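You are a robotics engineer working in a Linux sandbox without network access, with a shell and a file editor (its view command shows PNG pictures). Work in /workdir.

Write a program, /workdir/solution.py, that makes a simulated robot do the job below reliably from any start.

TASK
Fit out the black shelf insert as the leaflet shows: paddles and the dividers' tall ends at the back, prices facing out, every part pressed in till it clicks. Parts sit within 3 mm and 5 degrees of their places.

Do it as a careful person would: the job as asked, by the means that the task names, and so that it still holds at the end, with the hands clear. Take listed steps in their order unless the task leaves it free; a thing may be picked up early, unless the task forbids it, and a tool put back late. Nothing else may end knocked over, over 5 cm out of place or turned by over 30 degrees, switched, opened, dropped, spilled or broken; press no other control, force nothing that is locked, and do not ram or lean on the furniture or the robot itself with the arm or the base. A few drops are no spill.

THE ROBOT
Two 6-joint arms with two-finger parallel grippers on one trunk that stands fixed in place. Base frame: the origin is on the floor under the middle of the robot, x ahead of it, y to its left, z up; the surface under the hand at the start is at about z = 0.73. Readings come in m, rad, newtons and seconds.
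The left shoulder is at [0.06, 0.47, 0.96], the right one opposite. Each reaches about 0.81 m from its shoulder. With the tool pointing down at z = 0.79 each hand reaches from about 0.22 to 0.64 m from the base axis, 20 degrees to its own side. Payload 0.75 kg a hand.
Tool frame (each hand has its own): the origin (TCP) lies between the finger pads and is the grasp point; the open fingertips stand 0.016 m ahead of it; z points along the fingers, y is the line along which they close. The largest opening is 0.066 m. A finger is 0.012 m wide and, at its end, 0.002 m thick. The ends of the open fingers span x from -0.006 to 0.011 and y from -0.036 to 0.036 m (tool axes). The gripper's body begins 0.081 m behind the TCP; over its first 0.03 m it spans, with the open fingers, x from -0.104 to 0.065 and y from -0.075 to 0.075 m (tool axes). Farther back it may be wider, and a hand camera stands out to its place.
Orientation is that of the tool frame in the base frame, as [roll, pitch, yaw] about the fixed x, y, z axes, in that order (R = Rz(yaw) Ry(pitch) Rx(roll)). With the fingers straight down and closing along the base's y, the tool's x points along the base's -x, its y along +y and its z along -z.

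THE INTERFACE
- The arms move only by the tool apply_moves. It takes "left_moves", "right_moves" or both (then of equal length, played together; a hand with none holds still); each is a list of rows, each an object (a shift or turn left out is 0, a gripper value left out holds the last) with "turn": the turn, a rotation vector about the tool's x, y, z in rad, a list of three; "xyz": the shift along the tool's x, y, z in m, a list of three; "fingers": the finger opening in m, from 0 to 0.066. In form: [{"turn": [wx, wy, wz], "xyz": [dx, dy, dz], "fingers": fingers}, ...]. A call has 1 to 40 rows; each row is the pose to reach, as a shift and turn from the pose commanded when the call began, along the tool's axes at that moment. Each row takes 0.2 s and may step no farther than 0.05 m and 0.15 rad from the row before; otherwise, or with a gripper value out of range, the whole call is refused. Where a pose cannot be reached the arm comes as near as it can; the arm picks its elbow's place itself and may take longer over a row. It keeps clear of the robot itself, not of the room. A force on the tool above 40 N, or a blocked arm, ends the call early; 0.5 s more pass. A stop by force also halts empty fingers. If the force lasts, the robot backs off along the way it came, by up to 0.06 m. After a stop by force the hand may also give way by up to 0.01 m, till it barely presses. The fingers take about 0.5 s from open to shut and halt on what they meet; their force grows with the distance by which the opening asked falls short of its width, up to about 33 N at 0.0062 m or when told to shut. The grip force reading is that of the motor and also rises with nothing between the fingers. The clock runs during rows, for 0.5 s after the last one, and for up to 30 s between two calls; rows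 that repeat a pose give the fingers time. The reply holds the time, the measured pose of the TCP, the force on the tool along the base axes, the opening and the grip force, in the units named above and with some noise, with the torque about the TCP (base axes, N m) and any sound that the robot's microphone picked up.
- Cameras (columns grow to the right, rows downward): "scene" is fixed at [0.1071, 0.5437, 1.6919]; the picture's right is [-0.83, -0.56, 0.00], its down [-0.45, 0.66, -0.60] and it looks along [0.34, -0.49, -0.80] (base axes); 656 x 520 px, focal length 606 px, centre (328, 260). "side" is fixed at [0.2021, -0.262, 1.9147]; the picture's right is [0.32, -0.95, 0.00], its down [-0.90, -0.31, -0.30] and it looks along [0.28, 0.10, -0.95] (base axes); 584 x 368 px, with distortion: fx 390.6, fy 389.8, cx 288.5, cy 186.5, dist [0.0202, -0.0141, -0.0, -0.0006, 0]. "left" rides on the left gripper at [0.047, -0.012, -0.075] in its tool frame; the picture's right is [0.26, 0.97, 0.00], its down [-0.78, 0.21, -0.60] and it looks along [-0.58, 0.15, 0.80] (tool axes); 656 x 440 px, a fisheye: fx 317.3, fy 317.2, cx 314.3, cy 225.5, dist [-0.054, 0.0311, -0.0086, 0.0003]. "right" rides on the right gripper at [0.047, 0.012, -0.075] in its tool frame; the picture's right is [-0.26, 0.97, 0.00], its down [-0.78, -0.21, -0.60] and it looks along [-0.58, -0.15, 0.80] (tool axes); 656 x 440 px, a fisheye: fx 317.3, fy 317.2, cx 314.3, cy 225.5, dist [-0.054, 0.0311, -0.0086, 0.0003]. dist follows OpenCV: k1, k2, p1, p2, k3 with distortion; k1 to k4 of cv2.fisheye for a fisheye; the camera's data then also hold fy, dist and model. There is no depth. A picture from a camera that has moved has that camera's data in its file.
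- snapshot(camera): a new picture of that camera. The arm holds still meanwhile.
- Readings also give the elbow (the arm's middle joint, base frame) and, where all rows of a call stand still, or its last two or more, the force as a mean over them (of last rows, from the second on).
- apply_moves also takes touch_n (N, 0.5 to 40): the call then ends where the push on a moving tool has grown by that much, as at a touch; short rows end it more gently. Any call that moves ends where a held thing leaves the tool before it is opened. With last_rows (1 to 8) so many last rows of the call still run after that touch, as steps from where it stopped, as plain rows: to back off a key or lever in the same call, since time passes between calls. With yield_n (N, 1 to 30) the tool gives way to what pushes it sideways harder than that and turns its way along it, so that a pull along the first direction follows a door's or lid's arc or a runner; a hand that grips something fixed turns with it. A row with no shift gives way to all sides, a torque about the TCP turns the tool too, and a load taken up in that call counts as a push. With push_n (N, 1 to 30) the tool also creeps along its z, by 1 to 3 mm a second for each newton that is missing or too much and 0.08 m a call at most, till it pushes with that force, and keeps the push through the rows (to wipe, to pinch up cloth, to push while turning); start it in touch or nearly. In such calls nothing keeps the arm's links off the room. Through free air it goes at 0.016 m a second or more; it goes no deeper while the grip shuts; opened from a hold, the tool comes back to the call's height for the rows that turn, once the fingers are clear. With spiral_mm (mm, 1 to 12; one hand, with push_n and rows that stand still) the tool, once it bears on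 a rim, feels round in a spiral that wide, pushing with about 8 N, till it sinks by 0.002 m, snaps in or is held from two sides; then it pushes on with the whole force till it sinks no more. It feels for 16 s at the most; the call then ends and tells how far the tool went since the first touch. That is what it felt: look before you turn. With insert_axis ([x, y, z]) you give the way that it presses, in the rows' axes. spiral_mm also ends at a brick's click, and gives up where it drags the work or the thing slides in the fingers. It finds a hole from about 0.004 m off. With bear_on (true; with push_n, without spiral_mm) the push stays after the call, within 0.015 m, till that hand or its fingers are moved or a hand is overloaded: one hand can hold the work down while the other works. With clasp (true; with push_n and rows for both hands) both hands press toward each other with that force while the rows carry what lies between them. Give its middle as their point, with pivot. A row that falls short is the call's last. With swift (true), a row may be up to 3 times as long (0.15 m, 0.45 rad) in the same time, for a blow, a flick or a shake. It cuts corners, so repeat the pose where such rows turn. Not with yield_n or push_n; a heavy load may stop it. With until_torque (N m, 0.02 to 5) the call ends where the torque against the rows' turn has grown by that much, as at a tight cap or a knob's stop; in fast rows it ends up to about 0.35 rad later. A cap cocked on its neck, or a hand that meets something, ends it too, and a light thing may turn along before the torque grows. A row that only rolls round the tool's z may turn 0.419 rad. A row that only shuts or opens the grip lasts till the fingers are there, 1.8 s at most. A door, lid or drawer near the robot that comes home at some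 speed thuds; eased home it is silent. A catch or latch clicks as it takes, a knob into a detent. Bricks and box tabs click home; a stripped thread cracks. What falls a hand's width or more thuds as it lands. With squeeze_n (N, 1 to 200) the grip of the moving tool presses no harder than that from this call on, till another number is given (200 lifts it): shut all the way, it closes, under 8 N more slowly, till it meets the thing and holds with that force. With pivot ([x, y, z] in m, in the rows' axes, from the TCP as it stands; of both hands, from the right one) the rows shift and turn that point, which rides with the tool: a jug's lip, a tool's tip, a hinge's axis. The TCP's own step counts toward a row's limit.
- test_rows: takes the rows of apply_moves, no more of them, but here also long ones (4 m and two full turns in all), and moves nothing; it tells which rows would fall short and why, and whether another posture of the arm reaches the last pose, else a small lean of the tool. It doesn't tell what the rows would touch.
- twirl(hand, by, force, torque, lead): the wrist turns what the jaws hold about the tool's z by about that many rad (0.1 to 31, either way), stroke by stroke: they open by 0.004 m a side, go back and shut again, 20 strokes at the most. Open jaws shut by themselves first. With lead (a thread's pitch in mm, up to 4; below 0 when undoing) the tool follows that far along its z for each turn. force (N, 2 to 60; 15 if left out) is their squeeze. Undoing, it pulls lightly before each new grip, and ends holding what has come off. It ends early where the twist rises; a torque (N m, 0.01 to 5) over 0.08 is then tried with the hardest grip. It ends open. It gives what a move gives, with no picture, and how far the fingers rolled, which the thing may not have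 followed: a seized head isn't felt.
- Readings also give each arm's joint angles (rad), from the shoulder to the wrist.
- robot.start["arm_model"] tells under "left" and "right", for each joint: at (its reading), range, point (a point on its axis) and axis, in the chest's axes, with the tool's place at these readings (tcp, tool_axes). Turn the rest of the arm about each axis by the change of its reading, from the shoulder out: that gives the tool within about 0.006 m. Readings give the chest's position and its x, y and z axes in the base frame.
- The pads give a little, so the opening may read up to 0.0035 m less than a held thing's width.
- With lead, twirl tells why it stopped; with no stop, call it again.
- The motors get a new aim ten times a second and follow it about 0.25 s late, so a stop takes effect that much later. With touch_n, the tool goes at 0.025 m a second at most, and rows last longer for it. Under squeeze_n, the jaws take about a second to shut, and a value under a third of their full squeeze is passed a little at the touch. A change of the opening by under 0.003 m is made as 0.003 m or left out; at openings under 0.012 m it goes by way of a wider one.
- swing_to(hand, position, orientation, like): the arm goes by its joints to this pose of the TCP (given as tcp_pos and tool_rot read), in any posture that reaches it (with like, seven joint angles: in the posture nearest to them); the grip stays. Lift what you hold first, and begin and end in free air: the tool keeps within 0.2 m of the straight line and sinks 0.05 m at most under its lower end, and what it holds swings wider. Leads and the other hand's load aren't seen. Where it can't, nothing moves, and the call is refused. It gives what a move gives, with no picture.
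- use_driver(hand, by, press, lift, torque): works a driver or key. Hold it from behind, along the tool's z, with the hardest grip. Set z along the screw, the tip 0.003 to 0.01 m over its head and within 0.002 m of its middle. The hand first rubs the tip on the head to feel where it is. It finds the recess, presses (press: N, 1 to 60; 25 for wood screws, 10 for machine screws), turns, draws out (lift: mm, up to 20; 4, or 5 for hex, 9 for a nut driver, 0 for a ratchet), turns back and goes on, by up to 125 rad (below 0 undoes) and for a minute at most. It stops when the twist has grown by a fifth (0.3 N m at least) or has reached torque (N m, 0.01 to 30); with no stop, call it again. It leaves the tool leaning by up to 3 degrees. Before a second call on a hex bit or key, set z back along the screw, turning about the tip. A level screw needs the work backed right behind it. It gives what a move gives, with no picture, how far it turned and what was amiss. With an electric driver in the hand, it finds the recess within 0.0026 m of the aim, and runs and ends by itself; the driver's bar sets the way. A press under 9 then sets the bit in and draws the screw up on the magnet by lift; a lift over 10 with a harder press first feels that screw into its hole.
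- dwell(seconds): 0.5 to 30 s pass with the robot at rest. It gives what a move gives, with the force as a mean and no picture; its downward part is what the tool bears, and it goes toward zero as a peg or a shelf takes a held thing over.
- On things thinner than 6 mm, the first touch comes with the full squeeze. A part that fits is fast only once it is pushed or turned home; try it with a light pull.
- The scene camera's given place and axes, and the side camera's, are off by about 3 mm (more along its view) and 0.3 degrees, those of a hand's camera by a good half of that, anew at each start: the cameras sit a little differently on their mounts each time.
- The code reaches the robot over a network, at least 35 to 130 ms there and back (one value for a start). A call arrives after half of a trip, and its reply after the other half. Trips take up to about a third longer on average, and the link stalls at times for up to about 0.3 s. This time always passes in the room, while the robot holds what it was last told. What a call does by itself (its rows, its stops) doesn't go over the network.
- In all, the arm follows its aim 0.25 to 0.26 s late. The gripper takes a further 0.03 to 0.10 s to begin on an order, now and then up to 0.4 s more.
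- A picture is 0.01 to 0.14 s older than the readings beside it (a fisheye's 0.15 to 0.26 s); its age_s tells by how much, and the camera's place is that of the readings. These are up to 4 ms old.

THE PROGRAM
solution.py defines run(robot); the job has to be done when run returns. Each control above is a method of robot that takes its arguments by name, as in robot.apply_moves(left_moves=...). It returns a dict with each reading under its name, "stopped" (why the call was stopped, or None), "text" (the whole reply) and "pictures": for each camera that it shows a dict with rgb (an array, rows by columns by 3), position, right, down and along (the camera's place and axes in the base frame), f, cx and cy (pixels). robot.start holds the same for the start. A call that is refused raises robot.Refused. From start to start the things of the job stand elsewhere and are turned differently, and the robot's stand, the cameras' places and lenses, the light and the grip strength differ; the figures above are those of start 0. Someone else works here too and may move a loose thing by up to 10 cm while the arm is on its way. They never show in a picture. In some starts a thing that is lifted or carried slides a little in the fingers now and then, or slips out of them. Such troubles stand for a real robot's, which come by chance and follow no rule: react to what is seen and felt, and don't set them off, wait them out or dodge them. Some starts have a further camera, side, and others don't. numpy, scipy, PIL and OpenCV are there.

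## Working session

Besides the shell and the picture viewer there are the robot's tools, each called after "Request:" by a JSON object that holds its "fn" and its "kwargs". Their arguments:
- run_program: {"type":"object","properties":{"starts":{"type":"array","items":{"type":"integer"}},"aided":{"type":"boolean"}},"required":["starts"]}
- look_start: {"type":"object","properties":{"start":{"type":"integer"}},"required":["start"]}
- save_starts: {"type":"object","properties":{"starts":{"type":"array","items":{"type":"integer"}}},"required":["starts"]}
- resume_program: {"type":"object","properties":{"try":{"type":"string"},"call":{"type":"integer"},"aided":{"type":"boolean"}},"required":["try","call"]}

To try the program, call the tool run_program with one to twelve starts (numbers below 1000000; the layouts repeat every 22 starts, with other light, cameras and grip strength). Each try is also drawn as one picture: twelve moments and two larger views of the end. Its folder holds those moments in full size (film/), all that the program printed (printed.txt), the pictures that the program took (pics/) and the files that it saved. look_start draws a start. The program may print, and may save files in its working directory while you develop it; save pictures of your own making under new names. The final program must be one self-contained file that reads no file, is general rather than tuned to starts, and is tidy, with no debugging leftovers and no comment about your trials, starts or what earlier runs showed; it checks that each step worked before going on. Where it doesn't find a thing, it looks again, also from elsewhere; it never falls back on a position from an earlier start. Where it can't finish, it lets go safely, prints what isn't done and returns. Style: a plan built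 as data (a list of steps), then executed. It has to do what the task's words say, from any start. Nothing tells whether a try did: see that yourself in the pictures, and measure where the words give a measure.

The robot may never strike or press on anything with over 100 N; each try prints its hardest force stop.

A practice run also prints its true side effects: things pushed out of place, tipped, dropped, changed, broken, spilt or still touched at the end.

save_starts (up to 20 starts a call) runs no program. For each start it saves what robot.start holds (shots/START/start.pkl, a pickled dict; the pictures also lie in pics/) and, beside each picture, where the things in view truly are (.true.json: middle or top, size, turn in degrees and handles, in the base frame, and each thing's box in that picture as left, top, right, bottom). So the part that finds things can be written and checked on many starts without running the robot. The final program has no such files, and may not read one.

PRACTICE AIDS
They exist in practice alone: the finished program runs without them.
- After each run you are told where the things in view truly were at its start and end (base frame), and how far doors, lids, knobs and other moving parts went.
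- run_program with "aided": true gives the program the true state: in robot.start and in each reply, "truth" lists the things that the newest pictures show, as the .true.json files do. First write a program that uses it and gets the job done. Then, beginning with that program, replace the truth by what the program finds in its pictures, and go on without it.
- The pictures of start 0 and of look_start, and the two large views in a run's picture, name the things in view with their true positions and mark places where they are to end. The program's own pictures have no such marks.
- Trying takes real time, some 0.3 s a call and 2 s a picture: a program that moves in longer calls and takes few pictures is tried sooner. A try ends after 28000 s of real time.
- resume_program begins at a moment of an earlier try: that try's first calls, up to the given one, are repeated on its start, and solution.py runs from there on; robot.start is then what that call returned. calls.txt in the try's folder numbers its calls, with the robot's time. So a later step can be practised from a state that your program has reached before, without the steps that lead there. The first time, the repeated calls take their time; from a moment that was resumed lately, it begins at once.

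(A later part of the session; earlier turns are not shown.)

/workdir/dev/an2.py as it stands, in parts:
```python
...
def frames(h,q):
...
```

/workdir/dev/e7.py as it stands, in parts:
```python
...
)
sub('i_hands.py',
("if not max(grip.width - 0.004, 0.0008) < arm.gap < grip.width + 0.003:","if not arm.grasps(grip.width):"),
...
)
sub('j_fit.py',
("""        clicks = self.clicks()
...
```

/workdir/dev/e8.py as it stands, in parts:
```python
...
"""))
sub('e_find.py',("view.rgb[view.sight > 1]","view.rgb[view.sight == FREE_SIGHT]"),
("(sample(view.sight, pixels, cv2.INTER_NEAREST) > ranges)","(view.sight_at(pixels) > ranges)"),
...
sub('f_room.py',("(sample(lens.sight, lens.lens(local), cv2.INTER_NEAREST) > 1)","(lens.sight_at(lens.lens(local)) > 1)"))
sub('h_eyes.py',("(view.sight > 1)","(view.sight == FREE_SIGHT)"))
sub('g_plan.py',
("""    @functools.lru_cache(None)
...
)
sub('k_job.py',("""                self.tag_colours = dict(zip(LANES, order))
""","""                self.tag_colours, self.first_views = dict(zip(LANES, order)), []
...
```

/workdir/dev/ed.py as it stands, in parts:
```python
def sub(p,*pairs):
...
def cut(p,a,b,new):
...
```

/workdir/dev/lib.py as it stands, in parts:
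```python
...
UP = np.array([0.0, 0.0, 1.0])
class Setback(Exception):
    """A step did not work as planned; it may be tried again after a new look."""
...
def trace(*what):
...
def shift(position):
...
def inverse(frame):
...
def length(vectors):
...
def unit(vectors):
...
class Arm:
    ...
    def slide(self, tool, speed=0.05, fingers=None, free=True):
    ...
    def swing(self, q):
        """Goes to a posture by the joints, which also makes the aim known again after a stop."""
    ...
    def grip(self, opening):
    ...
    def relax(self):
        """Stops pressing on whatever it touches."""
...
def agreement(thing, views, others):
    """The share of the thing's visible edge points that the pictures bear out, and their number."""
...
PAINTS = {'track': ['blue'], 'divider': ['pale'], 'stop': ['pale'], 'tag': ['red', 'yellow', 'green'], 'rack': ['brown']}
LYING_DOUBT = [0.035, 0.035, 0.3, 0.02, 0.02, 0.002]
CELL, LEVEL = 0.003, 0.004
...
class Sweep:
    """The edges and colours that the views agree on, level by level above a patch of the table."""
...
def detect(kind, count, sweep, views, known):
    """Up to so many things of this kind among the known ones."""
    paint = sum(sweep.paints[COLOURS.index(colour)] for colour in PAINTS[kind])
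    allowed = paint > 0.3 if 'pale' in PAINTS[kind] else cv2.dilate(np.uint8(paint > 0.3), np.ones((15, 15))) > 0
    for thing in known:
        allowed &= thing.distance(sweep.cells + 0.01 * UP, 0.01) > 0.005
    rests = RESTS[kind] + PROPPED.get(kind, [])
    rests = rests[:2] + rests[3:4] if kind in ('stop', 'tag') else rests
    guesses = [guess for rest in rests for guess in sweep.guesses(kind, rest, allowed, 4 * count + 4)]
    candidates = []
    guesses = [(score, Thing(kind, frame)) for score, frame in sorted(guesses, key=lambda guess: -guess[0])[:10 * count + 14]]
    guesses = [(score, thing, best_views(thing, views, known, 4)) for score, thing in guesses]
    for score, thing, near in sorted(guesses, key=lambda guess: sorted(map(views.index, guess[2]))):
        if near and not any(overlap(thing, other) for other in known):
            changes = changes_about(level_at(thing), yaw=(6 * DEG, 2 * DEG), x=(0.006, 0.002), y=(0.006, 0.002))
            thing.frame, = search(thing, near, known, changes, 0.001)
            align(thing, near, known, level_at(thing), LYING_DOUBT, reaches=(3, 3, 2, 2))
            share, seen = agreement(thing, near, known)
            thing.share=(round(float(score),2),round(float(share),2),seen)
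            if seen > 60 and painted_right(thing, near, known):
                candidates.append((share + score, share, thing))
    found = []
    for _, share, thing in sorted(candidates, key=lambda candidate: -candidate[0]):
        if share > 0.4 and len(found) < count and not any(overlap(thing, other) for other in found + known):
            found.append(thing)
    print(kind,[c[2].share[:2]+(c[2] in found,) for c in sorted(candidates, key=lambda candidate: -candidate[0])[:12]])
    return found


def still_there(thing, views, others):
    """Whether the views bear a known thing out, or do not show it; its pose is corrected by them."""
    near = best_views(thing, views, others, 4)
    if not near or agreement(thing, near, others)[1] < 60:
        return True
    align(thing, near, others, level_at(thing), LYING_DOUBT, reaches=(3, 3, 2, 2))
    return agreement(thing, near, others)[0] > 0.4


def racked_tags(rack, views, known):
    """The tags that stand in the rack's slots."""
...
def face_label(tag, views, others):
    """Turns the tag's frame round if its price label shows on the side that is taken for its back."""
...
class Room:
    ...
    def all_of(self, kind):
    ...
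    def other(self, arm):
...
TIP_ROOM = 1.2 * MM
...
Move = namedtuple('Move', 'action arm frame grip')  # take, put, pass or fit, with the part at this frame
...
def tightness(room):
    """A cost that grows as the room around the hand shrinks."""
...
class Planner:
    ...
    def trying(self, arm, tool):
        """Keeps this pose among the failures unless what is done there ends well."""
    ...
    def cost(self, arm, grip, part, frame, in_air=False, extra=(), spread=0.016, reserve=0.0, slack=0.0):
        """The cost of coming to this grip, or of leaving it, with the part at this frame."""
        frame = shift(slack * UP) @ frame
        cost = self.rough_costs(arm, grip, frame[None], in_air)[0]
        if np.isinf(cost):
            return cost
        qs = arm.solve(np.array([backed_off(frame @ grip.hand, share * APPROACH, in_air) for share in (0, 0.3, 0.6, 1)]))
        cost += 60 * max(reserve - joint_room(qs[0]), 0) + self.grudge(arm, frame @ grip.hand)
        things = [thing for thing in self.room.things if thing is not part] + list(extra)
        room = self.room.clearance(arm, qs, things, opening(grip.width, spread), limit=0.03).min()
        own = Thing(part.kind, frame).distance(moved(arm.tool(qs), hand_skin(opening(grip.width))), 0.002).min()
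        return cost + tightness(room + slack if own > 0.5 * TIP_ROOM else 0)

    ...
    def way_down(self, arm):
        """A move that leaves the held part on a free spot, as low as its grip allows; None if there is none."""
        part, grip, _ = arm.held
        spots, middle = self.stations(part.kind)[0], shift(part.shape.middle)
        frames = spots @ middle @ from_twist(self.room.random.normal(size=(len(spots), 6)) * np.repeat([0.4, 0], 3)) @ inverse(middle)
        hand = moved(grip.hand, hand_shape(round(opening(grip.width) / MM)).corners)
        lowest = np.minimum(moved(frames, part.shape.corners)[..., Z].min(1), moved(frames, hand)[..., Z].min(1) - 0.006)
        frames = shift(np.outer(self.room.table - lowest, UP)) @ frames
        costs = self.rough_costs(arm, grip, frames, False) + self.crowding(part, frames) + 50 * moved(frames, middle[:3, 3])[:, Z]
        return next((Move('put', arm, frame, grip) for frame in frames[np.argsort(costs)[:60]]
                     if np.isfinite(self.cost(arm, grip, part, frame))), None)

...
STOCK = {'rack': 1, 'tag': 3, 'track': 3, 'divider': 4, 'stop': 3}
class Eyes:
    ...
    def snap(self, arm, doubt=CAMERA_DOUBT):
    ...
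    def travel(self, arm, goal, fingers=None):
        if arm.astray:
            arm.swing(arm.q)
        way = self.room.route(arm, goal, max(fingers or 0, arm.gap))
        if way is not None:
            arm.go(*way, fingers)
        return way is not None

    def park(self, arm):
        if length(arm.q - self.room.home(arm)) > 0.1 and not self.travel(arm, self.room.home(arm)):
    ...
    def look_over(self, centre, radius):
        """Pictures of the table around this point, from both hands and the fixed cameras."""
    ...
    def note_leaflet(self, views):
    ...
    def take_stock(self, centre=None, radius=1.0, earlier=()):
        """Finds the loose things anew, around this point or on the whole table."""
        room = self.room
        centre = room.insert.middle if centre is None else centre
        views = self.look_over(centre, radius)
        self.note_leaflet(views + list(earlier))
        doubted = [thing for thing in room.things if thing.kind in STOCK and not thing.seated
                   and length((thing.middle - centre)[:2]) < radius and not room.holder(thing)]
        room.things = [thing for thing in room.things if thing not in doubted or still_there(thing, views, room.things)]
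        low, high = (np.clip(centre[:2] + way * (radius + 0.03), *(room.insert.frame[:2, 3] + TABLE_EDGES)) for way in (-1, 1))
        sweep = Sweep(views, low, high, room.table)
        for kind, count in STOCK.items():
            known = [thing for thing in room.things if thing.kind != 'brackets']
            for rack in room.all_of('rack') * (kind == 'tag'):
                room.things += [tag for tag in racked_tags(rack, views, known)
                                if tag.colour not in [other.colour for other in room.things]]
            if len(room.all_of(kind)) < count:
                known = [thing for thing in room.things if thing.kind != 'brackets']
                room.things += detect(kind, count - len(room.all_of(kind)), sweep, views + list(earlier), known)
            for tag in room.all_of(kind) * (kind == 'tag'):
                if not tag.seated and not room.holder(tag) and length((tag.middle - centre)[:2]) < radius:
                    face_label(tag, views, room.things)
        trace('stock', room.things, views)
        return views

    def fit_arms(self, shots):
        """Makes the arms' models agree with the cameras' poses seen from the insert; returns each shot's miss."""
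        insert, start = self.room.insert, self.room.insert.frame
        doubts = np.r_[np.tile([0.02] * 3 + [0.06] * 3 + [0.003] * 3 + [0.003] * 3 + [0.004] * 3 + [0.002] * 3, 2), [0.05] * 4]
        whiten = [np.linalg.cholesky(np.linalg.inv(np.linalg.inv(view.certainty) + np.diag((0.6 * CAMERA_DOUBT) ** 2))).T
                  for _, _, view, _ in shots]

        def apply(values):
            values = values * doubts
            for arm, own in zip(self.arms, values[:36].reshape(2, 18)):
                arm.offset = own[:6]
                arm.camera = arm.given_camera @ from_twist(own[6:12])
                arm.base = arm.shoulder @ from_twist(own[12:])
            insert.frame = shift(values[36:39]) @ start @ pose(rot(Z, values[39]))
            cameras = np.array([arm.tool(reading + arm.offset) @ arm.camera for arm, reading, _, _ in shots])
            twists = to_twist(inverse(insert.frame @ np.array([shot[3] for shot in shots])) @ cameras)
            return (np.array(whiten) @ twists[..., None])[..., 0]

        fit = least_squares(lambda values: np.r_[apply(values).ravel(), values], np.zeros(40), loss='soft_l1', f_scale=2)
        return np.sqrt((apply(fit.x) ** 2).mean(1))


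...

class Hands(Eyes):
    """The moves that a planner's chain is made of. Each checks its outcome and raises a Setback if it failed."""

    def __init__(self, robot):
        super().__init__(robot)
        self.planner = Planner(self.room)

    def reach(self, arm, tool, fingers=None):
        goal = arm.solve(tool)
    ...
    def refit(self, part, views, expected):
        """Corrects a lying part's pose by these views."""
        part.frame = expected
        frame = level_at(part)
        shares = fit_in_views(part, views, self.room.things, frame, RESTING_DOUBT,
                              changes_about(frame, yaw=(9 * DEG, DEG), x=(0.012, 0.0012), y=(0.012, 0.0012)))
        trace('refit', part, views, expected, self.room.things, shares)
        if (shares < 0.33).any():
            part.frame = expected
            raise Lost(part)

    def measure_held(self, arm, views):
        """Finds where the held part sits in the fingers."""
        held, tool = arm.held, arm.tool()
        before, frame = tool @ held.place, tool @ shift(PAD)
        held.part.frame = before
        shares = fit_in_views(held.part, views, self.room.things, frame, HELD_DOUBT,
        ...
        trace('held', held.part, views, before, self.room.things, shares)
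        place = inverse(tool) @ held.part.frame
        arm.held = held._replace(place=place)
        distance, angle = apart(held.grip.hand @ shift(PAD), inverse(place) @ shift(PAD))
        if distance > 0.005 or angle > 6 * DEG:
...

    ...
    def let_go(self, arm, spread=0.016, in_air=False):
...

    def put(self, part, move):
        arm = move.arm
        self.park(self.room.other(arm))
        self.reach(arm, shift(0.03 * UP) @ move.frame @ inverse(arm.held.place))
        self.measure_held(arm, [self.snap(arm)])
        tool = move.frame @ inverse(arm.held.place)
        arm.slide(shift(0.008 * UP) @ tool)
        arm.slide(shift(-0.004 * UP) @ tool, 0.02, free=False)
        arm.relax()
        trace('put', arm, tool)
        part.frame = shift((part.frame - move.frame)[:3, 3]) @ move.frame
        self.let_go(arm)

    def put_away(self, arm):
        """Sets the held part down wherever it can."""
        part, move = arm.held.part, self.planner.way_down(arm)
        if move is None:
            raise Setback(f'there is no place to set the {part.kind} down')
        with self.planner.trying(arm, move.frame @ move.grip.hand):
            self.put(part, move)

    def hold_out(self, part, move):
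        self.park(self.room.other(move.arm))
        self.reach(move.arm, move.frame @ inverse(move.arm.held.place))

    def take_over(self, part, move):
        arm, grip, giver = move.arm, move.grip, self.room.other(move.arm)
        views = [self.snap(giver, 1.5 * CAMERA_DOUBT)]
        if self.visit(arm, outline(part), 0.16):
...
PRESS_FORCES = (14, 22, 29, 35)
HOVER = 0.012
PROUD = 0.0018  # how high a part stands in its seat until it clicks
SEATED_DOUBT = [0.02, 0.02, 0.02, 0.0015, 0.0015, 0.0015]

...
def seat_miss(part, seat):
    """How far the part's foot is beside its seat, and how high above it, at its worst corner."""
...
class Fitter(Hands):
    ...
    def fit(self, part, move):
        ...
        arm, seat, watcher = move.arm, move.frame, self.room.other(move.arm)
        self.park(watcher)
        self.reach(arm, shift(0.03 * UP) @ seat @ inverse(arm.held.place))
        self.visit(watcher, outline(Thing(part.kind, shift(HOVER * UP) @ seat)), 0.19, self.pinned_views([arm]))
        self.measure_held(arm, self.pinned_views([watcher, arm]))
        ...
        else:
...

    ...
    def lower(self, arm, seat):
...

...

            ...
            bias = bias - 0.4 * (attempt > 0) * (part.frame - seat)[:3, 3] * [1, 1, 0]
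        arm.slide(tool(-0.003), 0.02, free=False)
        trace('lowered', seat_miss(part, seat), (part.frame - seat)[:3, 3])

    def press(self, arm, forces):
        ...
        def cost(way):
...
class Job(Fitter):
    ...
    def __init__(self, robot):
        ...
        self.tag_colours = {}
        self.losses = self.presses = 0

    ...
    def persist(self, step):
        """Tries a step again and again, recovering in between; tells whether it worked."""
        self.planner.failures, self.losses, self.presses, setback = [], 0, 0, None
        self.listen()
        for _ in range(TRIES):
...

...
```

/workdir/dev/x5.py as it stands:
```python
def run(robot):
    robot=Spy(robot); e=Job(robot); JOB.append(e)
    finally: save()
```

```bash
cd /workdir/dev; cp -r src v018b; cat > e1.py <<'E'
from ed import *
sub('j_fit.py',
("""        arm.slide(tool(-0.003), 0.02, free=False)
        trace('lowered', seat_miss(part, seat), (part.frame - seat)[:3, 3])
""","""        bias = bias + STRETCH * unit((arm.base - seat)[:3, 3] * [1, 1, 0])
        for _ in range(2):
            arm.slide(tool(-0.003), 0.02, free=False)
            trace('lowered', seat_miss(part, seat), (part.frame - seat)[:3, 3])
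            if seat_miss(part, seat)[1] < 0.004:
                break
            bias = bias - 0.6 * (part.frame - seat)[:3, 3] * [1, 1, 0]
"""),
("""HOVER = 0.012
""","""HOVER = 0.012
STRETCH = 0.0009  # how much farther out the soft arm gets as it lets a part down
"""))
sub('e_find.py',
("""LYING_DOUBT =""","""LEAST_AGREEMENT = {'track': 0.5, 'divider': 0.5, 'stop': 0.39, 'tag': 0.42, 'rack': 0.45}
LYING_DOUBT ="""),
("if share > 0.4 and len(found)","if share > LEAST_AGREEMENT[kind] and len(found)"),
("return agreement(thing, near, others)[0] > 0.4","return agreement(thing, near, others)[0] > LEAST_AGREEMENT[thing.kind]"))
sub('i_hands.py',
("""        if (shares < 0.33).any():
""","""        if (shares < 0.33).any() or too_poor(shares, LEAST_AGREEMENT[part.kind]):
"""),
("""class Hands(Eyes):""","""def too_poor(shares, least):
    \"\"\"Whether some views show the part, and none of them agrees this well.\"\"\"
    return (shares < least).any() and not (shares >= least).any()


class Hands(Eyes):"""),
("""        place = inverse(tool) @ held.part.frame
""","""        if len(views) > 1 and too_poor(shares, 0.39):
            held.part.frame = before
            raise Setback(f'the {held.part.kind} does not show in the fingers as expected')
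        place = inverse(tool) @ held.part.frame
"""))
cut('i_hands.py',"    def put(self, part, move):","    def hold_out(",'''    def put(self, part, move):
        self.bring_over(move.arm, move.frame)
        self.measure_held(move.arm, [self.snap(move.arm)])
        self.set_down(move.arm, move.frame)

    def put_away(self, arm):
        """Sets the held part down wherever it can."""
        frame = self.planner.way_down(arm)
        if frame is None:
            raise Setback(f'there is no place to set the {arm.held.part.kind} down')
        with self.planner.trying(arm, frame @ arm.held.grip.hand):
            self.bring_over(arm, frame)
            self.set_down(arm, frame)

    def bring_over(self, arm, frame):
        self.park(self.room.other(arm))
        self.reach(arm, shift(0.03 * UP) @ frame @ inverse(arm.held.place))

    def set_down(self, arm, frame):
        part, tool = arm.held.part, frame @ inverse(arm.held.place)
        arm.slide(shift(0.008 * UP) @ tool)
        arm.slide(shift(-0.004 * UP) @ tool, 0.02, free=False)
        arm.relax()
        trace('put', arm, tool)
        part.frame = shift((part.frame - frame)[:3, 3]) @ frame
        self.let_go(arm)

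''')
sub('j_fit.py',("""        self.park(watcher)
        self.reach(arm, shift(0.03 * UP) @ seat @ inverse(arm.held.place))
""","""        self.bring_over(arm, seat)
"""))
sub('g_plan.py',
("""A move that leaves the held part on a free spot, as low as its grip allows; None if there is none.""","""A frame for the held part on a free spot, as low as its grip allows; None if there is none."""),
("""        return next((Move('put', arm, frame, grip) for frame in frames[np.argsort(costs)[:60]]
                     if np.isfinite(self.cost(arm, grip, part, frame))), None)""",
"""        return next((frame for frame in frames[np.argsort(costs)[:60]] if np.isfinite(self.cost(arm, grip, part, frame))), None)"""),
("""        return cost + tightness(room + slack if own > 0.5 * TIP_ROOM else 0)""",
"""        return cost + tightness(room + slack if own > 0.5 * TIP_ROOM or arm.held and arm.held.grip is grip else 0)"""))
cut('h_eyes.py',"        sweep = Sweep(views, low, high, room.table)","    def fit_arms(",'''        sweep = Sweep(views, low, high, room.table)
        self.find_missing(sweep, views, earlier)
        if self.missing() and doubted:  # a thing that was mistaken for another may hide that one
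            things, missing = room.things, self.missing()
            room.things = [thing for thing in things if not in_doubt(thing)]
            self.find_missing(sweep, views, earlier)
            room.things = room.things if self.missing() < missing else things
        for tag in filter(in_doubt, room.all_of('tag')):
            face_label(tag, views, room.things)
        trace('stock', room.things, views)
        return views

    def find_missing(self, sweep, views, earlier):
        room = self.room

        def known():
            return [thing for thing in room.things if thing.kind != 'brackets']

        for kind, count in STOCK.items():
            for rack in room.all_of('rack') * (kind == 'tag'):
                room.things += [tag for tag in racked_tags(rack, views, known())
                                if tag.colour not in [other.colour for other in room.things]]
            if len(room.all_of(kind)) < count:
                room.things += detect(kind, count - len(room.all_of(kind)), sweep, views + list(earlier), known())

''')
sub('h_eyes.py',("""        views = self.look_over(centre, radius)
        self.note_leaflet(views + list(earlier))
        doubted = [thing for thing in room.things if thing.kind in STOCK and not thing.seated
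                   and length((thing.middle - centre)[:2]) < radius and not room.holder(thing)]
""","""
        def in_doubt(thing):
            return thing.kind in STOCK and not (thing.seated or room.holder(thing)) and length((thing.middle - centre)[:2]) < radius

        views = self.look_over(centre, radius)
        self.note_leaflet(views + list(earlier))
        doubted = list(filter(in_doubt, room.things))
"""))
sub('k_job.py',
("""            if arm.astray:
                arm.swing(arm.q)
        if lost in room.things:""","""            if arm.astray:
                arm.swing(arm.q)
        holder = next((arm for arm in self.arms if arm.held), None)
        self.fumbles = (self.fumbles + 1) * bool(holder)
        if self.fumbles > 3:
            lost = holder.held.part
            self.put_away(holder)
        if lost in room.things:"""),
("self.losses = self.presses = 0","self.losses = self.presses = self.fumbles = 0  # counted within a step"),
("""        self.planner.failures, self.losses, self.presses, setback = [], 0, 0, None
""","""        self.planner.failures, setback = [], None
        self.losses = self.presses = self.fumbles = 0
"""))
E
python3 e1.py; python3 mk.py dbg.py x5.py; cat t8.py; grep -n "way_down\|\.put(" *.py | grep -v lib.py
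```

```text
2235 lines
from fake import *
import lib,sys,traceback
class Bot(Ideal):
    def __init__(s,n): super().__init__(n); s.gap={'left':.066,'right':.066}; s.width=0; s.snaps=0
    def reply(s):
        r=super().reply()
        for h in s.gap: r[h+'_finger_gap']=s.gap[h]
        return r
    def apply_moves(s,**k):
        for h in s.gap:
            for m in k.get(h+'_moves',[]):
                if 'fingers' in m: s.gap[h]=max(m['fingers'],s.width)
        return super().apply_moves(**k)
class J(Job):
    def refit(s,p,v,e): p.frame=e
    def measure_held(s,*a): pass
    def snap(s,arm,*a):
        s.robot.snaps+=1
        return super().snap(arm,*a)
    def pinned_views(s,arms): return [s.snap(a) for a in arms]
    def close_on(s,arm,part,grip,in_air=False):
        s.robot.width=grip.width; super().close_on(arm,part,grip,in_air); s.robot.width=0
    def press(s,arm,f): arm.clicked|=(not arm.held or not POKE)
    def check_seat(s,part,seat,views): part.frame=seat; part.seated=s.clicked()
    def take_stock(s,*a,**k): s.room.things+=[t for t in s.all if t not in s.room.things]
    def get_ready(s):
        for arm in s.arms: arm.swing(s.room.home(arm)); arm.lag.weights*=0; arm.lag.spread*=0
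        for arm in s.arms: s.lenses[arm]=s.snap(arm)
        s.tag_colours=dict(zip(LANES,PAINTS['tag']))
out=[]
def tr(tag,*a):
    if tag=='plan': out.append('%s:%s'%(a[0][:2],''.join({'take':n[0].upper()+str(w),'put':'_','hold_out':'^','take_over':n[0].upper()+str(w),'fit':''}[m] for m,n,w in a[3]) or 'DRAG'))
lib.trace=tr
POKE=int(sys.argv[1])//100; seed=int(sys.argv[1])%100; P=None
for s in map(int,sys.argv[2:]):
    j=J(Bot(s)); e=ideal(s,seed*100); j.room.insert=e.room.insert; j.room.things=e.room.things; j.all=list(e.room.things); t=time.time(); out.clear()
    if P: 
        for k in PARTS: pass
    try: j.get_ready(); left=carry_out(j,PLAN[3:])
    except Exception: traceback.print_exc(); left='crash'
    print(s,'LEFT',len(left),'%ds calls %d rows %d snaps %d'%(time.time()-t,j.robot.calls,j.robot.rows,j.robot.snaps),' '.join(out),flush=True)
e1.py:45:        frame = self.planner.way_down(arm)
e7.py:82:("""    def plan(self, part, seats):""","""    def way_down(self, arm):
e7.py:100:        part, move = arm.held.part, self.planner.way_down(arm)
e7.py:104:            self.put(part, move)
```

```bash
cd /workdir/dev; python3 - <<'E'
from ed import *
sub('k_job.py',("""            lost = holder.held.part
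            self.put_away(holder)
""","""            lost = holder.held.part
            self.put_away(holder)
            self.fumbles = 0
"""))
E
python3 mk.py dbg.py x5.py; (OMP_NUM_THREADS=1 timeout 500 python3 t8.py 1 7 & OMP_NUM_THREADS=1 timeout 500 python3 t8.py 101 8; wait)
```

```text
2236 lines
7 LEFT 0 135s calls 326 rows 4639 snaps 189 tr:R5_R40 tr:R5_R38 tr:R5_L40 di:L4 di:L4 di:L4_R4 di:L4^R4 st:R9_L58 st:R58 st:R58 ta:L7_R7 ta:L7 ta:L7
8 LEFT 0 167s calls 380 rows 5620 snaps 219 tr:R5_R40 tr:R5_R38 tr:R6^L40 di:L4 di:L4 di:L4^R4 di:L4^R4 st:R9_L58 st:R58 st:R58_R58 ta:L7_R7 ta:L7 ta:L7
```

Request:
{"fn": "run_program", "kwargs": {"starts": [51,52,54,57,58,59]}}

```text
start 51: the program ran to its end; ended at 1993 s after 759 calls; force stops 0; side effects: none; picture: runs/020_start51/film.png
truly, at the start (base frame, m): pusher track middle [0.389, -0.195, 0.75], turned -140.0 degrees; pusher track middle [0.585, -0.271, 0.75], turned -127.0 degrees; pusher track middle [0.589, -0.378, 0.759], turned -86.0 degrees; shelf divider middle [0.58, 0.178, 0.76], turned -106.0 degrees; shelf divider middle [0.612, 0.244, 0.76], turned -88.0 degrees; shelf divider middle [0.608, 0.294, 0.76], turned -95.0 degrees; shelf divider middle [0.613, 0.419, 0.736], turned 42.0 degrees; front stop middle [0.582, -0.451, 0.736], turned -159.0 degrees; front stop middle [0.443, -0.503, 0.736], turned -88.0 degrees; front stop middle [0.441, -0.355, 0.736], turned -7.0 degrees; red lane tag middle [0.401, 0.107, 0.757], turned -98.0 degrees; yellow lane tag middle [0.426, 0.281, 0.757], turned -98.0 degrees; green lane tag middle [0.414, 0.194, 0.757], turned -98.0 degrees; tag rack middle [0.414, 0.194, 0.739], turned -98.0 degrees
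truly, at the end (base frame, m): pusher track middle [0.59, 0.05, 0.781], turned -90.0 degrees; pusher track middle [0.59, -0.02, 0.781], turned -90.0 degrees; pusher track middle [0.59, -0.09, 0.781], turned -90.0 degrees; shelf divider middle [0.59, -0.125, 0.782], turned -90.0 degrees; shelf divider middle [0.59, 0.015, 0.782], turned -90.0 degrees; shelf divider middle [0.59, 0.085, 0.782], turned -90.0 degrees; shelf divider middle [0.59, -0.055, 0.782], turned -90.0 degrees; front stop middle [0.5, -0.02, 0.778], turned 91.0 degrees; front stop middle [0.5, -0.09, 0.778], turned 91.0 degrees; front stop middle [0.499, 0.05, 0.778], turned 89.0 degrees; red lane tag middle [0.469, 0.05, 0.771], turned -90.0 degrees; yellow lane tag middle [0.469, -0.02, 0.771], turned -90.0 degrees; green lane tag middle [0.469, -0.09, 0.771], turned -90.0 degrees; tag rack middle [0.411, 0.195, 0.739], turned -99.0 degrees
LEFT [] 1992.6 cpu 299 MB ['326'] calls 759 setbacks 4

start 52: the program ran to its end; ended at 1996 s after 762 calls; force stops 0; side effects: none; picture: runs/020_start52/film.png
truly, at the start (base frame, m): pusher track middle [0.377, -0.271, 0.75], turned 145.0 degrees; pusher track middle [0.541, -0.255, 0.75], turned 160.0 degrees; pusher track middle [0.312, -0.477, 0.75], turned -24.0 degrees; shelf divider middle [0.558, 0.178, 0.736], turned 100.0 degrees; shelf divider middle [0.621, 0.248, 0.76], turned -91.0 degrees; shelf divider middle [0.61, 0.304, 0.76], turned -99.0 degrees; shelf divider middle [0.57, 0.45, 0.736], turned 171.0 degrees; front stop middle [0.73, -0.324, 0.736], turned -66.0 degrees; front stop middle [0.716, -0.444, 0.736], turned 72.0 degrees; front stop middle [0.577, -0.503, 0.736], turned 165.0 degrees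; red lane tag middle [0.399, 0.163, 0.757], turned -99.0 degrees; yellow lane tag middle [0.426, 0.337, 0.757], turned -99.0 degrees; green lane tag middle [0.413, 0.25, 0.757], turned -99.0 degrees; tag rack middle [0.413, 0.25, 0.739], turned -99.0 degrees
truly, at the end (base frame, m): pusher track middle [0.59, -0.09, 0.781], turned -90.0 degrees; pusher track middle [0.59, -0.02, 0.781], turned -90.0 degrees; pusher track middle [0.59, 0.05, 0.781], turned -90.0 degrees; shelf divider middle [0.59, -0.125, 0.782], turned -90.0 degrees; shelf divider middle [0.59, 0.015, 0.782], turned -90.0 degrees; shelf divider middle [0.59, 0.085, 0.782], turned -90.0 degrees; shelf divider middle [0.59, -0.055, 0.782], turned -90.0 degrees; front stop middle [0.499, -0.02, 0.778], turned 91.0 degrees; front stop middle [0.499, -0.09, 0.778], turned 90.0 degrees; front stop middle [0.5, 0.05, 0.778], turned 90.0 degrees; red lane tag middle [0.469, 0.05, 0.771], turned -90.0 degrees; yellow lane tag middle [0.469, -0.02, 0.771], turned -90.0 degrees; green lane tag middle [0.469, -0.09, 0.771], turned -90.0 degrees; tag rack middle [0.412, 0.257, 0.739], turned -99.0 degrees; gold bottle cap middle [0.485, 0.77, 0.872], turned -102.0 degrees; gold-capped tea bottle middle [0.485, 0.77, 0.803], turned -102.0 degrees
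LEFT [] 1995.5 cpu 314 MB ['325'] calls 762 setbacks 1

start 54: the program ran to its end; ended at 1785 s after 701 calls; force stops 0; side effects: none; picture: runs/020_start54/film.png
truly, at the start (base frame, m): pusher track middle [0.57, -0.231, 0.75], turned -119.0 degrees; pusher track middle [0.436, -0.274, 0.75], turned 170.0 degrees; pusher track middle [0.577, -0.509, 0.75], turned 159.0 degrees; shelf divider middle [0.58, 0.184, 0.76], turned -80.0 degrees; shelf divider middle [0.603, 0.238, 0.76], turned -91.0 degrees; shelf divider middle [0.706, 0.313, 0.736], turned 98.0 degrees; shelf divider middle [0.62, 0.471, 0.736], turned 135.0 degrees; front stop middle [0.404, 0.042, 0.736], turned -67.0 degrees; front stop middle [0.74, -0.359, 0.736], turned 97.0 degrees; front stop middle [0.465, -0.474, 0.736], turned -100.0 degrees; red lane tag middle [0.451, 0.188, 0.757], turned -90.0 degrees; yellow lane tag middle [0.451, 0.364, 0.757], turned -90.0 degrees; green lane tag middle [0.451, 0.276, 0.757], turned -90.0 degrees; tag rack middle [0.451, 0.276, 0.739], turned -90.0 degrees
truly, at the end (base frame, m): pusher track middle [0.59, -0.09, 0.781], turned -90.0 degrees; pusher track middle [0.59, -0.02, 0.781], turned -90.0 degrees; pusher track middle [0.59, 0.05, 0.781], turned -90.0 degrees; shelf divider middle [0.59, 0.015, 0.782], turned -90.0 degrees; shelf divider middle [0.59, 0.085, 0.782], turned -90.0 degrees; shelf divider middle [0.59, -0.125, 0.782], turned -90.0 degrees; shelf divider middle [0.59, -0.055, 0.782], turned -90.0 degrees; front stop middle [0.499, 0.05, 0.778], turned 90.0 degrees; front stop middle [0.499, -0.09, 0.778], turned 90.0 degrees; front stop middle [0.5, -0.02, 0.778], turned 90.0 degrees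; red lane tag middle [0.469, 0.05, 0.771], turned -90.0 degrees; yellow lane tag middle [0.469, -0.02, 0.771], turned -90.0 degrees; green lane tag middle [0.469, -0.09, 0.771], turned -90.0 degrees; tag rack middle [0.45, 0.276, 0.739], turned -90.0 degrees; gold bottle cap middle [0.485, 0.77, 0.872], turned -102.0 degrees; gold-capped tea bottle middle [0.485, 0.77, 0.803], turned -102.0 degrees
LEFT [] 1785.3 cpu 258 MB ['338'] calls 701 setbacks 0

start 57: the program ran to its end; ended at 2098 s after 798 calls; force stops 0; side effects: none; picture: runs/020_start57/film.png
truly, at the start (base frame, m): pusher track middle [0.629, -0.23, 0.75], turned 89.0 degrees; pusher track middle [0.633, -0.405, 0.75], turned -167.0 degrees; pusher track middle [0.355, -0.442, 0.75], turned 88.0 degrees; shelf divider middle [0.555, 0.18, 0.76], turned -81.0 degrees; shelf divider middle [0.681, 0.247, 0.736], turned -77.0 degrees; shelf divider middle [0.537, 0.343, 0.76], turned -94.0 degrees; shelf divider middle [0.562, 0.472, 0.736], turned 48.0 degrees; front stop middle [0.338, -0.142, 0.736], turned -23.0 degrees; front stop middle [0.406, 0.003, 0.736], turned 131.0 degrees; front stop middle [0.521, -0.388, 0.736], turned -19.0 degrees; red lane tag middle [0.418, 0.101, 0.757], turned -86.0 degrees; yellow lane tag middle [0.405, 0.277, 0.757], turned -86.0 degrees; green lane tag middle [0.412, 0.189, 0.757], turned -86.0 degrees; tag rack middle [0.412, 0.189, 0.739], turned -86.0 degrees
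truly, at the end (base frame, m): pusher track middle [0.59, -0.09, 0.781], turned -90.0 degrees; pusher track middle [0.59, 0.05, 0.781], turned -90.0 degrees; pusher track middle [0.59, -0.02, 0.781], turned -90.0 degrees; shelf divider middle [0.59, 0.015, 0.782], turned -90.0 degrees; shelf divider middle [0.59, -0.125, 0.782], turned -90.0 degrees; shelf divider middle [0.59, 0.085, 0.782], turned -90.0 degrees; shelf divider middle [0.59, -0.055, 0.782], turned -90.0 degrees; front stop middle [0.5, -0.02, 0.778], turned 90.0 degrees; front stop middle [0.5, -0.09, 0.778], turned 90.0 degrees; front stop middle [0.5, 0.05, 0.778], turned -90.0 degrees; red lane tag middle [0.469, 0.05, 0.771], turned -90.0 degrees; yellow lane tag middle [0.469, -0.02, 0.771], turned -90.0 degrees; green lane tag middle [0.469, -0.09, 0.771], turned -90.0 degrees; tag rack middle [0.41, 0.19, 0.739], turned -86.0 degrees; gold bottle cap middle [0.485, 0.77, 0.872], turned -102.0 degrees; gold-capped tea bottle middle [0.485, 0.77, 0.803], turned -102.0 degrees
LEFT [] 2098.0 cpu 304 MB ['337'] calls 798 setbacks 1

start 58: the program ran to its end; ended at 1937 s after 720 calls; force stops 0; side effects: none; picture: runs/020_start58/film.png
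truly, at the start (base frame, m): pusher track middle [0.576, -0.222, 0.759], turned -90.0 degrees; pusher track middle [0.612, -0.327, 0.759], turned -85.0 degrees; pusher track middle [0.439, -0.366, 0.75], turned 147.0 degrees; shelf divider middle [0.607, 0.17, 0.76], turned -110.0 degrees; shelf divider middle [0.59, 0.25, 0.76], turned -90.0 degrees; shelf divider middle [0.627, 0.298, 0.736], turned 88.0 degrees; shelf divider middle [0.596, 0.433, 0.736], turned 8.0 degrees; front stop middle [0.445, -0.234, 0.736], turned 167.0 degrees; front stop middle [0.488, -0.544, 0.736], turned -13.0 degrees; front stop middle [0.646, -0.44, 0.736], turned 149.0 degrees; red lane tag middle [0.457, 0.247, 0.757], turned -91.0 degrees; yellow lane tag middle [0.461, 0.423, 0.757], turned -91.0 degrees; green lane tag middle [0.459, 0.335, 0.757], turned -91.0 degrees; tag rack middle [0.459, 0.335, 0.739], turned -91.0 degrees
truly, at the end (base frame, m): pusher track middle [0.59, -0.02, 0.781], turned -90.0 degrees; pusher track middle [0.59, -0.09, 0.781], turned -90.0 degrees; pusher track middle [0.59, 0.05, 0.781], turned -90.0 degrees; shelf divider middle [0.59, 0.085, 0.782], turned -90.0 degrees; shelf divider middle [0.59, 0.015, 0.782], turned -90.0 degrees; shelf divider middle [0.59, -0.125, 0.782], turned -90.0 degrees; shelf divider middle [0.59, -0.055, 0.782], turned -90.0 degrees; front stop middle [0.5, 0.05, 0.778], turned 90.0 degrees; front stop middle [0.499, -0.09, 0.778], turned 90.0 degrees; front stop middle [0.499, -0.02, 0.778], turned 90.0 degrees; red lane tag middle [0.469, 0.05, 0.771], turned -90.0 degrees; yellow lane tag middle [0.469, -0.02, 0.771], turned -90.0 degrees; green lane tag middle [0.469, -0.09, 0.771], turned -90.0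 degrees; tag rack middle [0.462, 0.335, 0.739], turned -93.0 degrees; gold bottle cap middle [0.485, 0.77, 0.872], turned -102.0 degrees; gold-capped tea bottle middle [0.485, 0.77, 0.803], turned -102.0 degrees
LEFT [] 1937.2 cpu 287 MB ['327'] calls 720 setbacks 3

start 59: the program ran to its end; ended at 1905 s after 723 calls; force stops 0; side effects: none; picture: runs/020_start59/film.png
truly, at the start (base frame, m): pusher track middle [0.568, -0.231, 0.759], turned -93.0 degrees; pusher track middle [0.651, -0.306, 0.759], turned -85.0 degrees; pusher track middle [0.698, -0.4, 0.759], turned -98.0 degrees; shelf divider middle [0.609, 0.182, 0.76], turned 105.0 degrees; shelf divider middle [0.57, 0.255, 0.76], turned -99.0 degrees; shelf divider middle [0.59, 0.305, 0.76], turned -90.0 degrees; shelf divider middle [0.681, 0.426, 0.736], turned 109.0 degrees; front stop middle [0.469, -0.501, 0.736], turned -49.0 degrees; front stop middle [0.657, -0.5, 0.736], turned 105.0 degrees; front stop middle [0.416, -0.34, 0.736], turned -166.0 degrees; red lane tag middle [0.403, 0.12, 0.757], turned -89.0 degrees; yellow lane tag middle [0.4, 0.296, 0.757], turned -89.0 degrees; green lane tag middle [0.402, 0.208, 0.757], turned -89.0 degrees; tag rack middle [0.402, 0.208, 0.739], turned -89.0 degrees
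truly, at the end (base frame, m): pusher track middle [0.59, -0.02, 0.781], turned -90.0 degrees; pusher track middle [0.59, 0.05, 0.781], turned -90.0 degrees; pusher track middle [0.59, -0.09, 0.781], turned -90.0 degrees; shelf divider middle [0.59, -0.055, 0.782], turned -90.0 degrees; shelf divider middle [0.59, 0.085, 0.782], turned -90.0 degrees; shelf divider middle [0.59, 0.015, 0.782], turned -90.0 degrees; shelf divider middle [0.59, -0.125, 0.782], turned -90.0 degrees; front stop middle [0.5, -0.02, 0.778], turned 91.0 degrees; front stop middle [0.5, -0.09, 0.778], turned 90.0 degrees; front stop middle [0.499, 0.05, 0.778], turned 90.0 degrees; red lane tag middle [0.469, 0.05, 0.771], turned -90.0 degrees; yellow lane tag middle [0.469, -0.02, 0.771], turned -90.0 degrees; green lane tag middle [0.469, -0.09, 0.771], turned -90.0 degrees; tag rack middle [0.401, 0.209, 0.739], turned -89.0 degrees
truly, parts that move: red gift box right inner wall turns from 90 (shut) to 0 (open) degrees: 0 at the start, 0 to 0 on the way, 0 at the end
LEFT [] 1905.3 cpu 284 MB ['325'] calls 723 setbacks 3
```

```bash
cd /workdir/dev; cp -r src v020; python3 st4.py 020 2>/dev/null; for d in ../runs/020_*; do echo "## $d"; grep -B3 Setback $d/trace.txt | cut -c1-170; done
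```

```text
track in 18 hover r,t [0. 0.] end r,t [0.3 0.1] sd [0.4 0.4] z [1.2 1.6]
divider in 24 hover r,t [-0.3  0.1] end r,t [ 0.3 -0.6] sd [0.5 0.6] z [1.5 1.9]
divider rib 7 hover r,t [-0.5  0.3] end r,t [ 0.8 -0.7] sd [0.5 0.2] z [4.8 5.5]
stop in 20 hover r,t [-0.3 -0. ] end r,t [0.6 0.2] sd [0.4 0.5] z [1.6 1.7]
tag in 19 hover r,t [0.2 0.1] end r,t [ 0.6 -0. ] sd [0.5 0.4] z [1.7 1.8]
divider [-0.9  0.2  1.6 -0.6  4.9  5.6] ['020_start52', 'R4', -35]
divider [-1.2  0.3  1.2 -0.7  4.9  5.5] ['020_start54', 'L4', 35]
divider [-0.  -0.6  0.8 -0.9  3.7  4.6] ['020_start54', 'R4', -35]
divider [-0.7  0.1  0.2 -0.9  5.   6. ] ['020_start57', 'L4', 35]
divider [-0.7  0.1  0.2 -1.1  5.1  5.6] ['020_start57', 'L4', 35]
divider [-0.1  1.   0.5 -0.5  5.1  5.6] ['020_start57', 'L4', 35]
divider [-0.1  1.   0.9 -0.4  4.9  5.6] ['020_start57', 'L4', 35]
## ../runs/020_start51
== track 0 5.0 R5_R40. call 120 t 365.0 cpu 90
- take call 120 t 365.0 cpu 90
  #1 refit track [-34.1  -3.8  51.7   5.1   5.7   0.5] [0.33]
Setback: the track is not where it was
--
- take_over call 242 t 704.1 cpu 132
  #28 held track [-9.8 -3.7 72.8 -2.2  3.1 -0.8] [0.82 0.86]
  #29 held track [-20.7  -0.4   0.5  -0.6   0.1  -0.4] [0.83 0.86 0.88]
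Setback: the track sits otherwise in the fingers than planned
--
== divider 105 0.3 L4. call 331 t 927.9 cpu 172
- take call 331 t 927.9 cpu 172
  #48 refit divider [-11.3  -3.4  61.2   6.1  -7.4   0.1] [0.42]
Setback: the divider is not where it was
--
  #104 held stop [  9.6   1.4 -27.9   1.   -3.2   0.1] [0.63]
- put call 609 t 1640.0 cpu 258
  #105 held stop [-4.9  1.  36.7 -0.3 -0.9  0.3] [0.56]
Setback: the stop sits otherwise in the fingers than planned
## ../runs/020_start52
- take call 152 t 493.5 cpu 100
  #5 refit track [-7.   3.7  5.3  0.2 -0.5 -1.4] [0.85]
  #6 refit track [-11.1   2.7   3.2   0.2  -2.9  -1.3] [0.84 0.15]
Setback: the track is not where it was
## ../runs/020_start54
## ../runs/020_start57
 close r gap 66.1 F [-0.7  0.5 -0.1] err [ 0.6 -1.2  1.5] [ 0.9  0.4 -4.3]
 shut r gap 56.7 F [-4.9  1.7  0.8] err [ 0.8 -1.2  1.7] [ 1.9  2.4 -4.2]
  #91 held stop [   3.2 -127.3   -7.3    0.7   -0.1   -2.6] [0.83]
Setback: the stop sits otherwise in the fingers than planned
## ../runs/020_start58
 close l gap 19.8 F [ 5.2 -2.1 -3.4] err [ 0.8  0.2 -0.1] [ 1.7  1.2 -6.5]
 shut l gap 3.0 F [ 1.8 -2.3 -0.5] err [ 1.2 -0.4  0.1] [-2.   3.6  2.3]
  #34 held divider [-10.6 109.6  -3.   -6.3   1.   -8.7] [0.67]
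Setback: the divider sits otherwise in the fingers than planned
== divider 35 0.5 . call 279 t 801.8 cpu 132
- fit call 279 t 801.8 cpu 132
  #35 held divider [ 21.5 175.9  -7.9 -10.3   0.4 -11.3] [0.51 0.79]
Setback: the divider sits otherwise in the fingers than planned
--
- hold_out call 286 t 818.7 cpu 135
- take_over call 289 t 842.4 cpu 140
  #36 held divider [  -2.1 -100.3   14.8    4.9   -1.    -4.5] [0.81 0.61]
Setback: the divider sits otherwise in the fingers than planned
## ../runs/020_start59
  #56 held divider [-5.9  2.7 -0.3  0.4 -0.5 -1.4] [0.75]
- fit call 356 t 1002.8 cpu 163
  #57 held divider [  1.5 -11.6   3.1   5.8   0.1  -2.4] [0.65 0.84]
Setback: the divider sits otherwise in the fingers than planned
--
== divider -105 3.8 L4^R4. call 399 t 1109.2 cpu 182
- take call 399 t 1109.2 cpu 182
  #64 refit divider [  -0.7 -125.7  -17.1    5.     1.2   -9.6] [0.19]
Setback: the divider is not where it was
--
- fit call 665 t 1783.8 cpu 273
  #121 held tag [11.4 -5.9  0.2  0.2  0.3 -0.8] [0.88 0.75]
  #122 held tag [ 4.6 -3.5 11.   0.   1.8 -3.1] [0.89 0.67]
Setback: the tag sits otherwise in the fingers than planned
```

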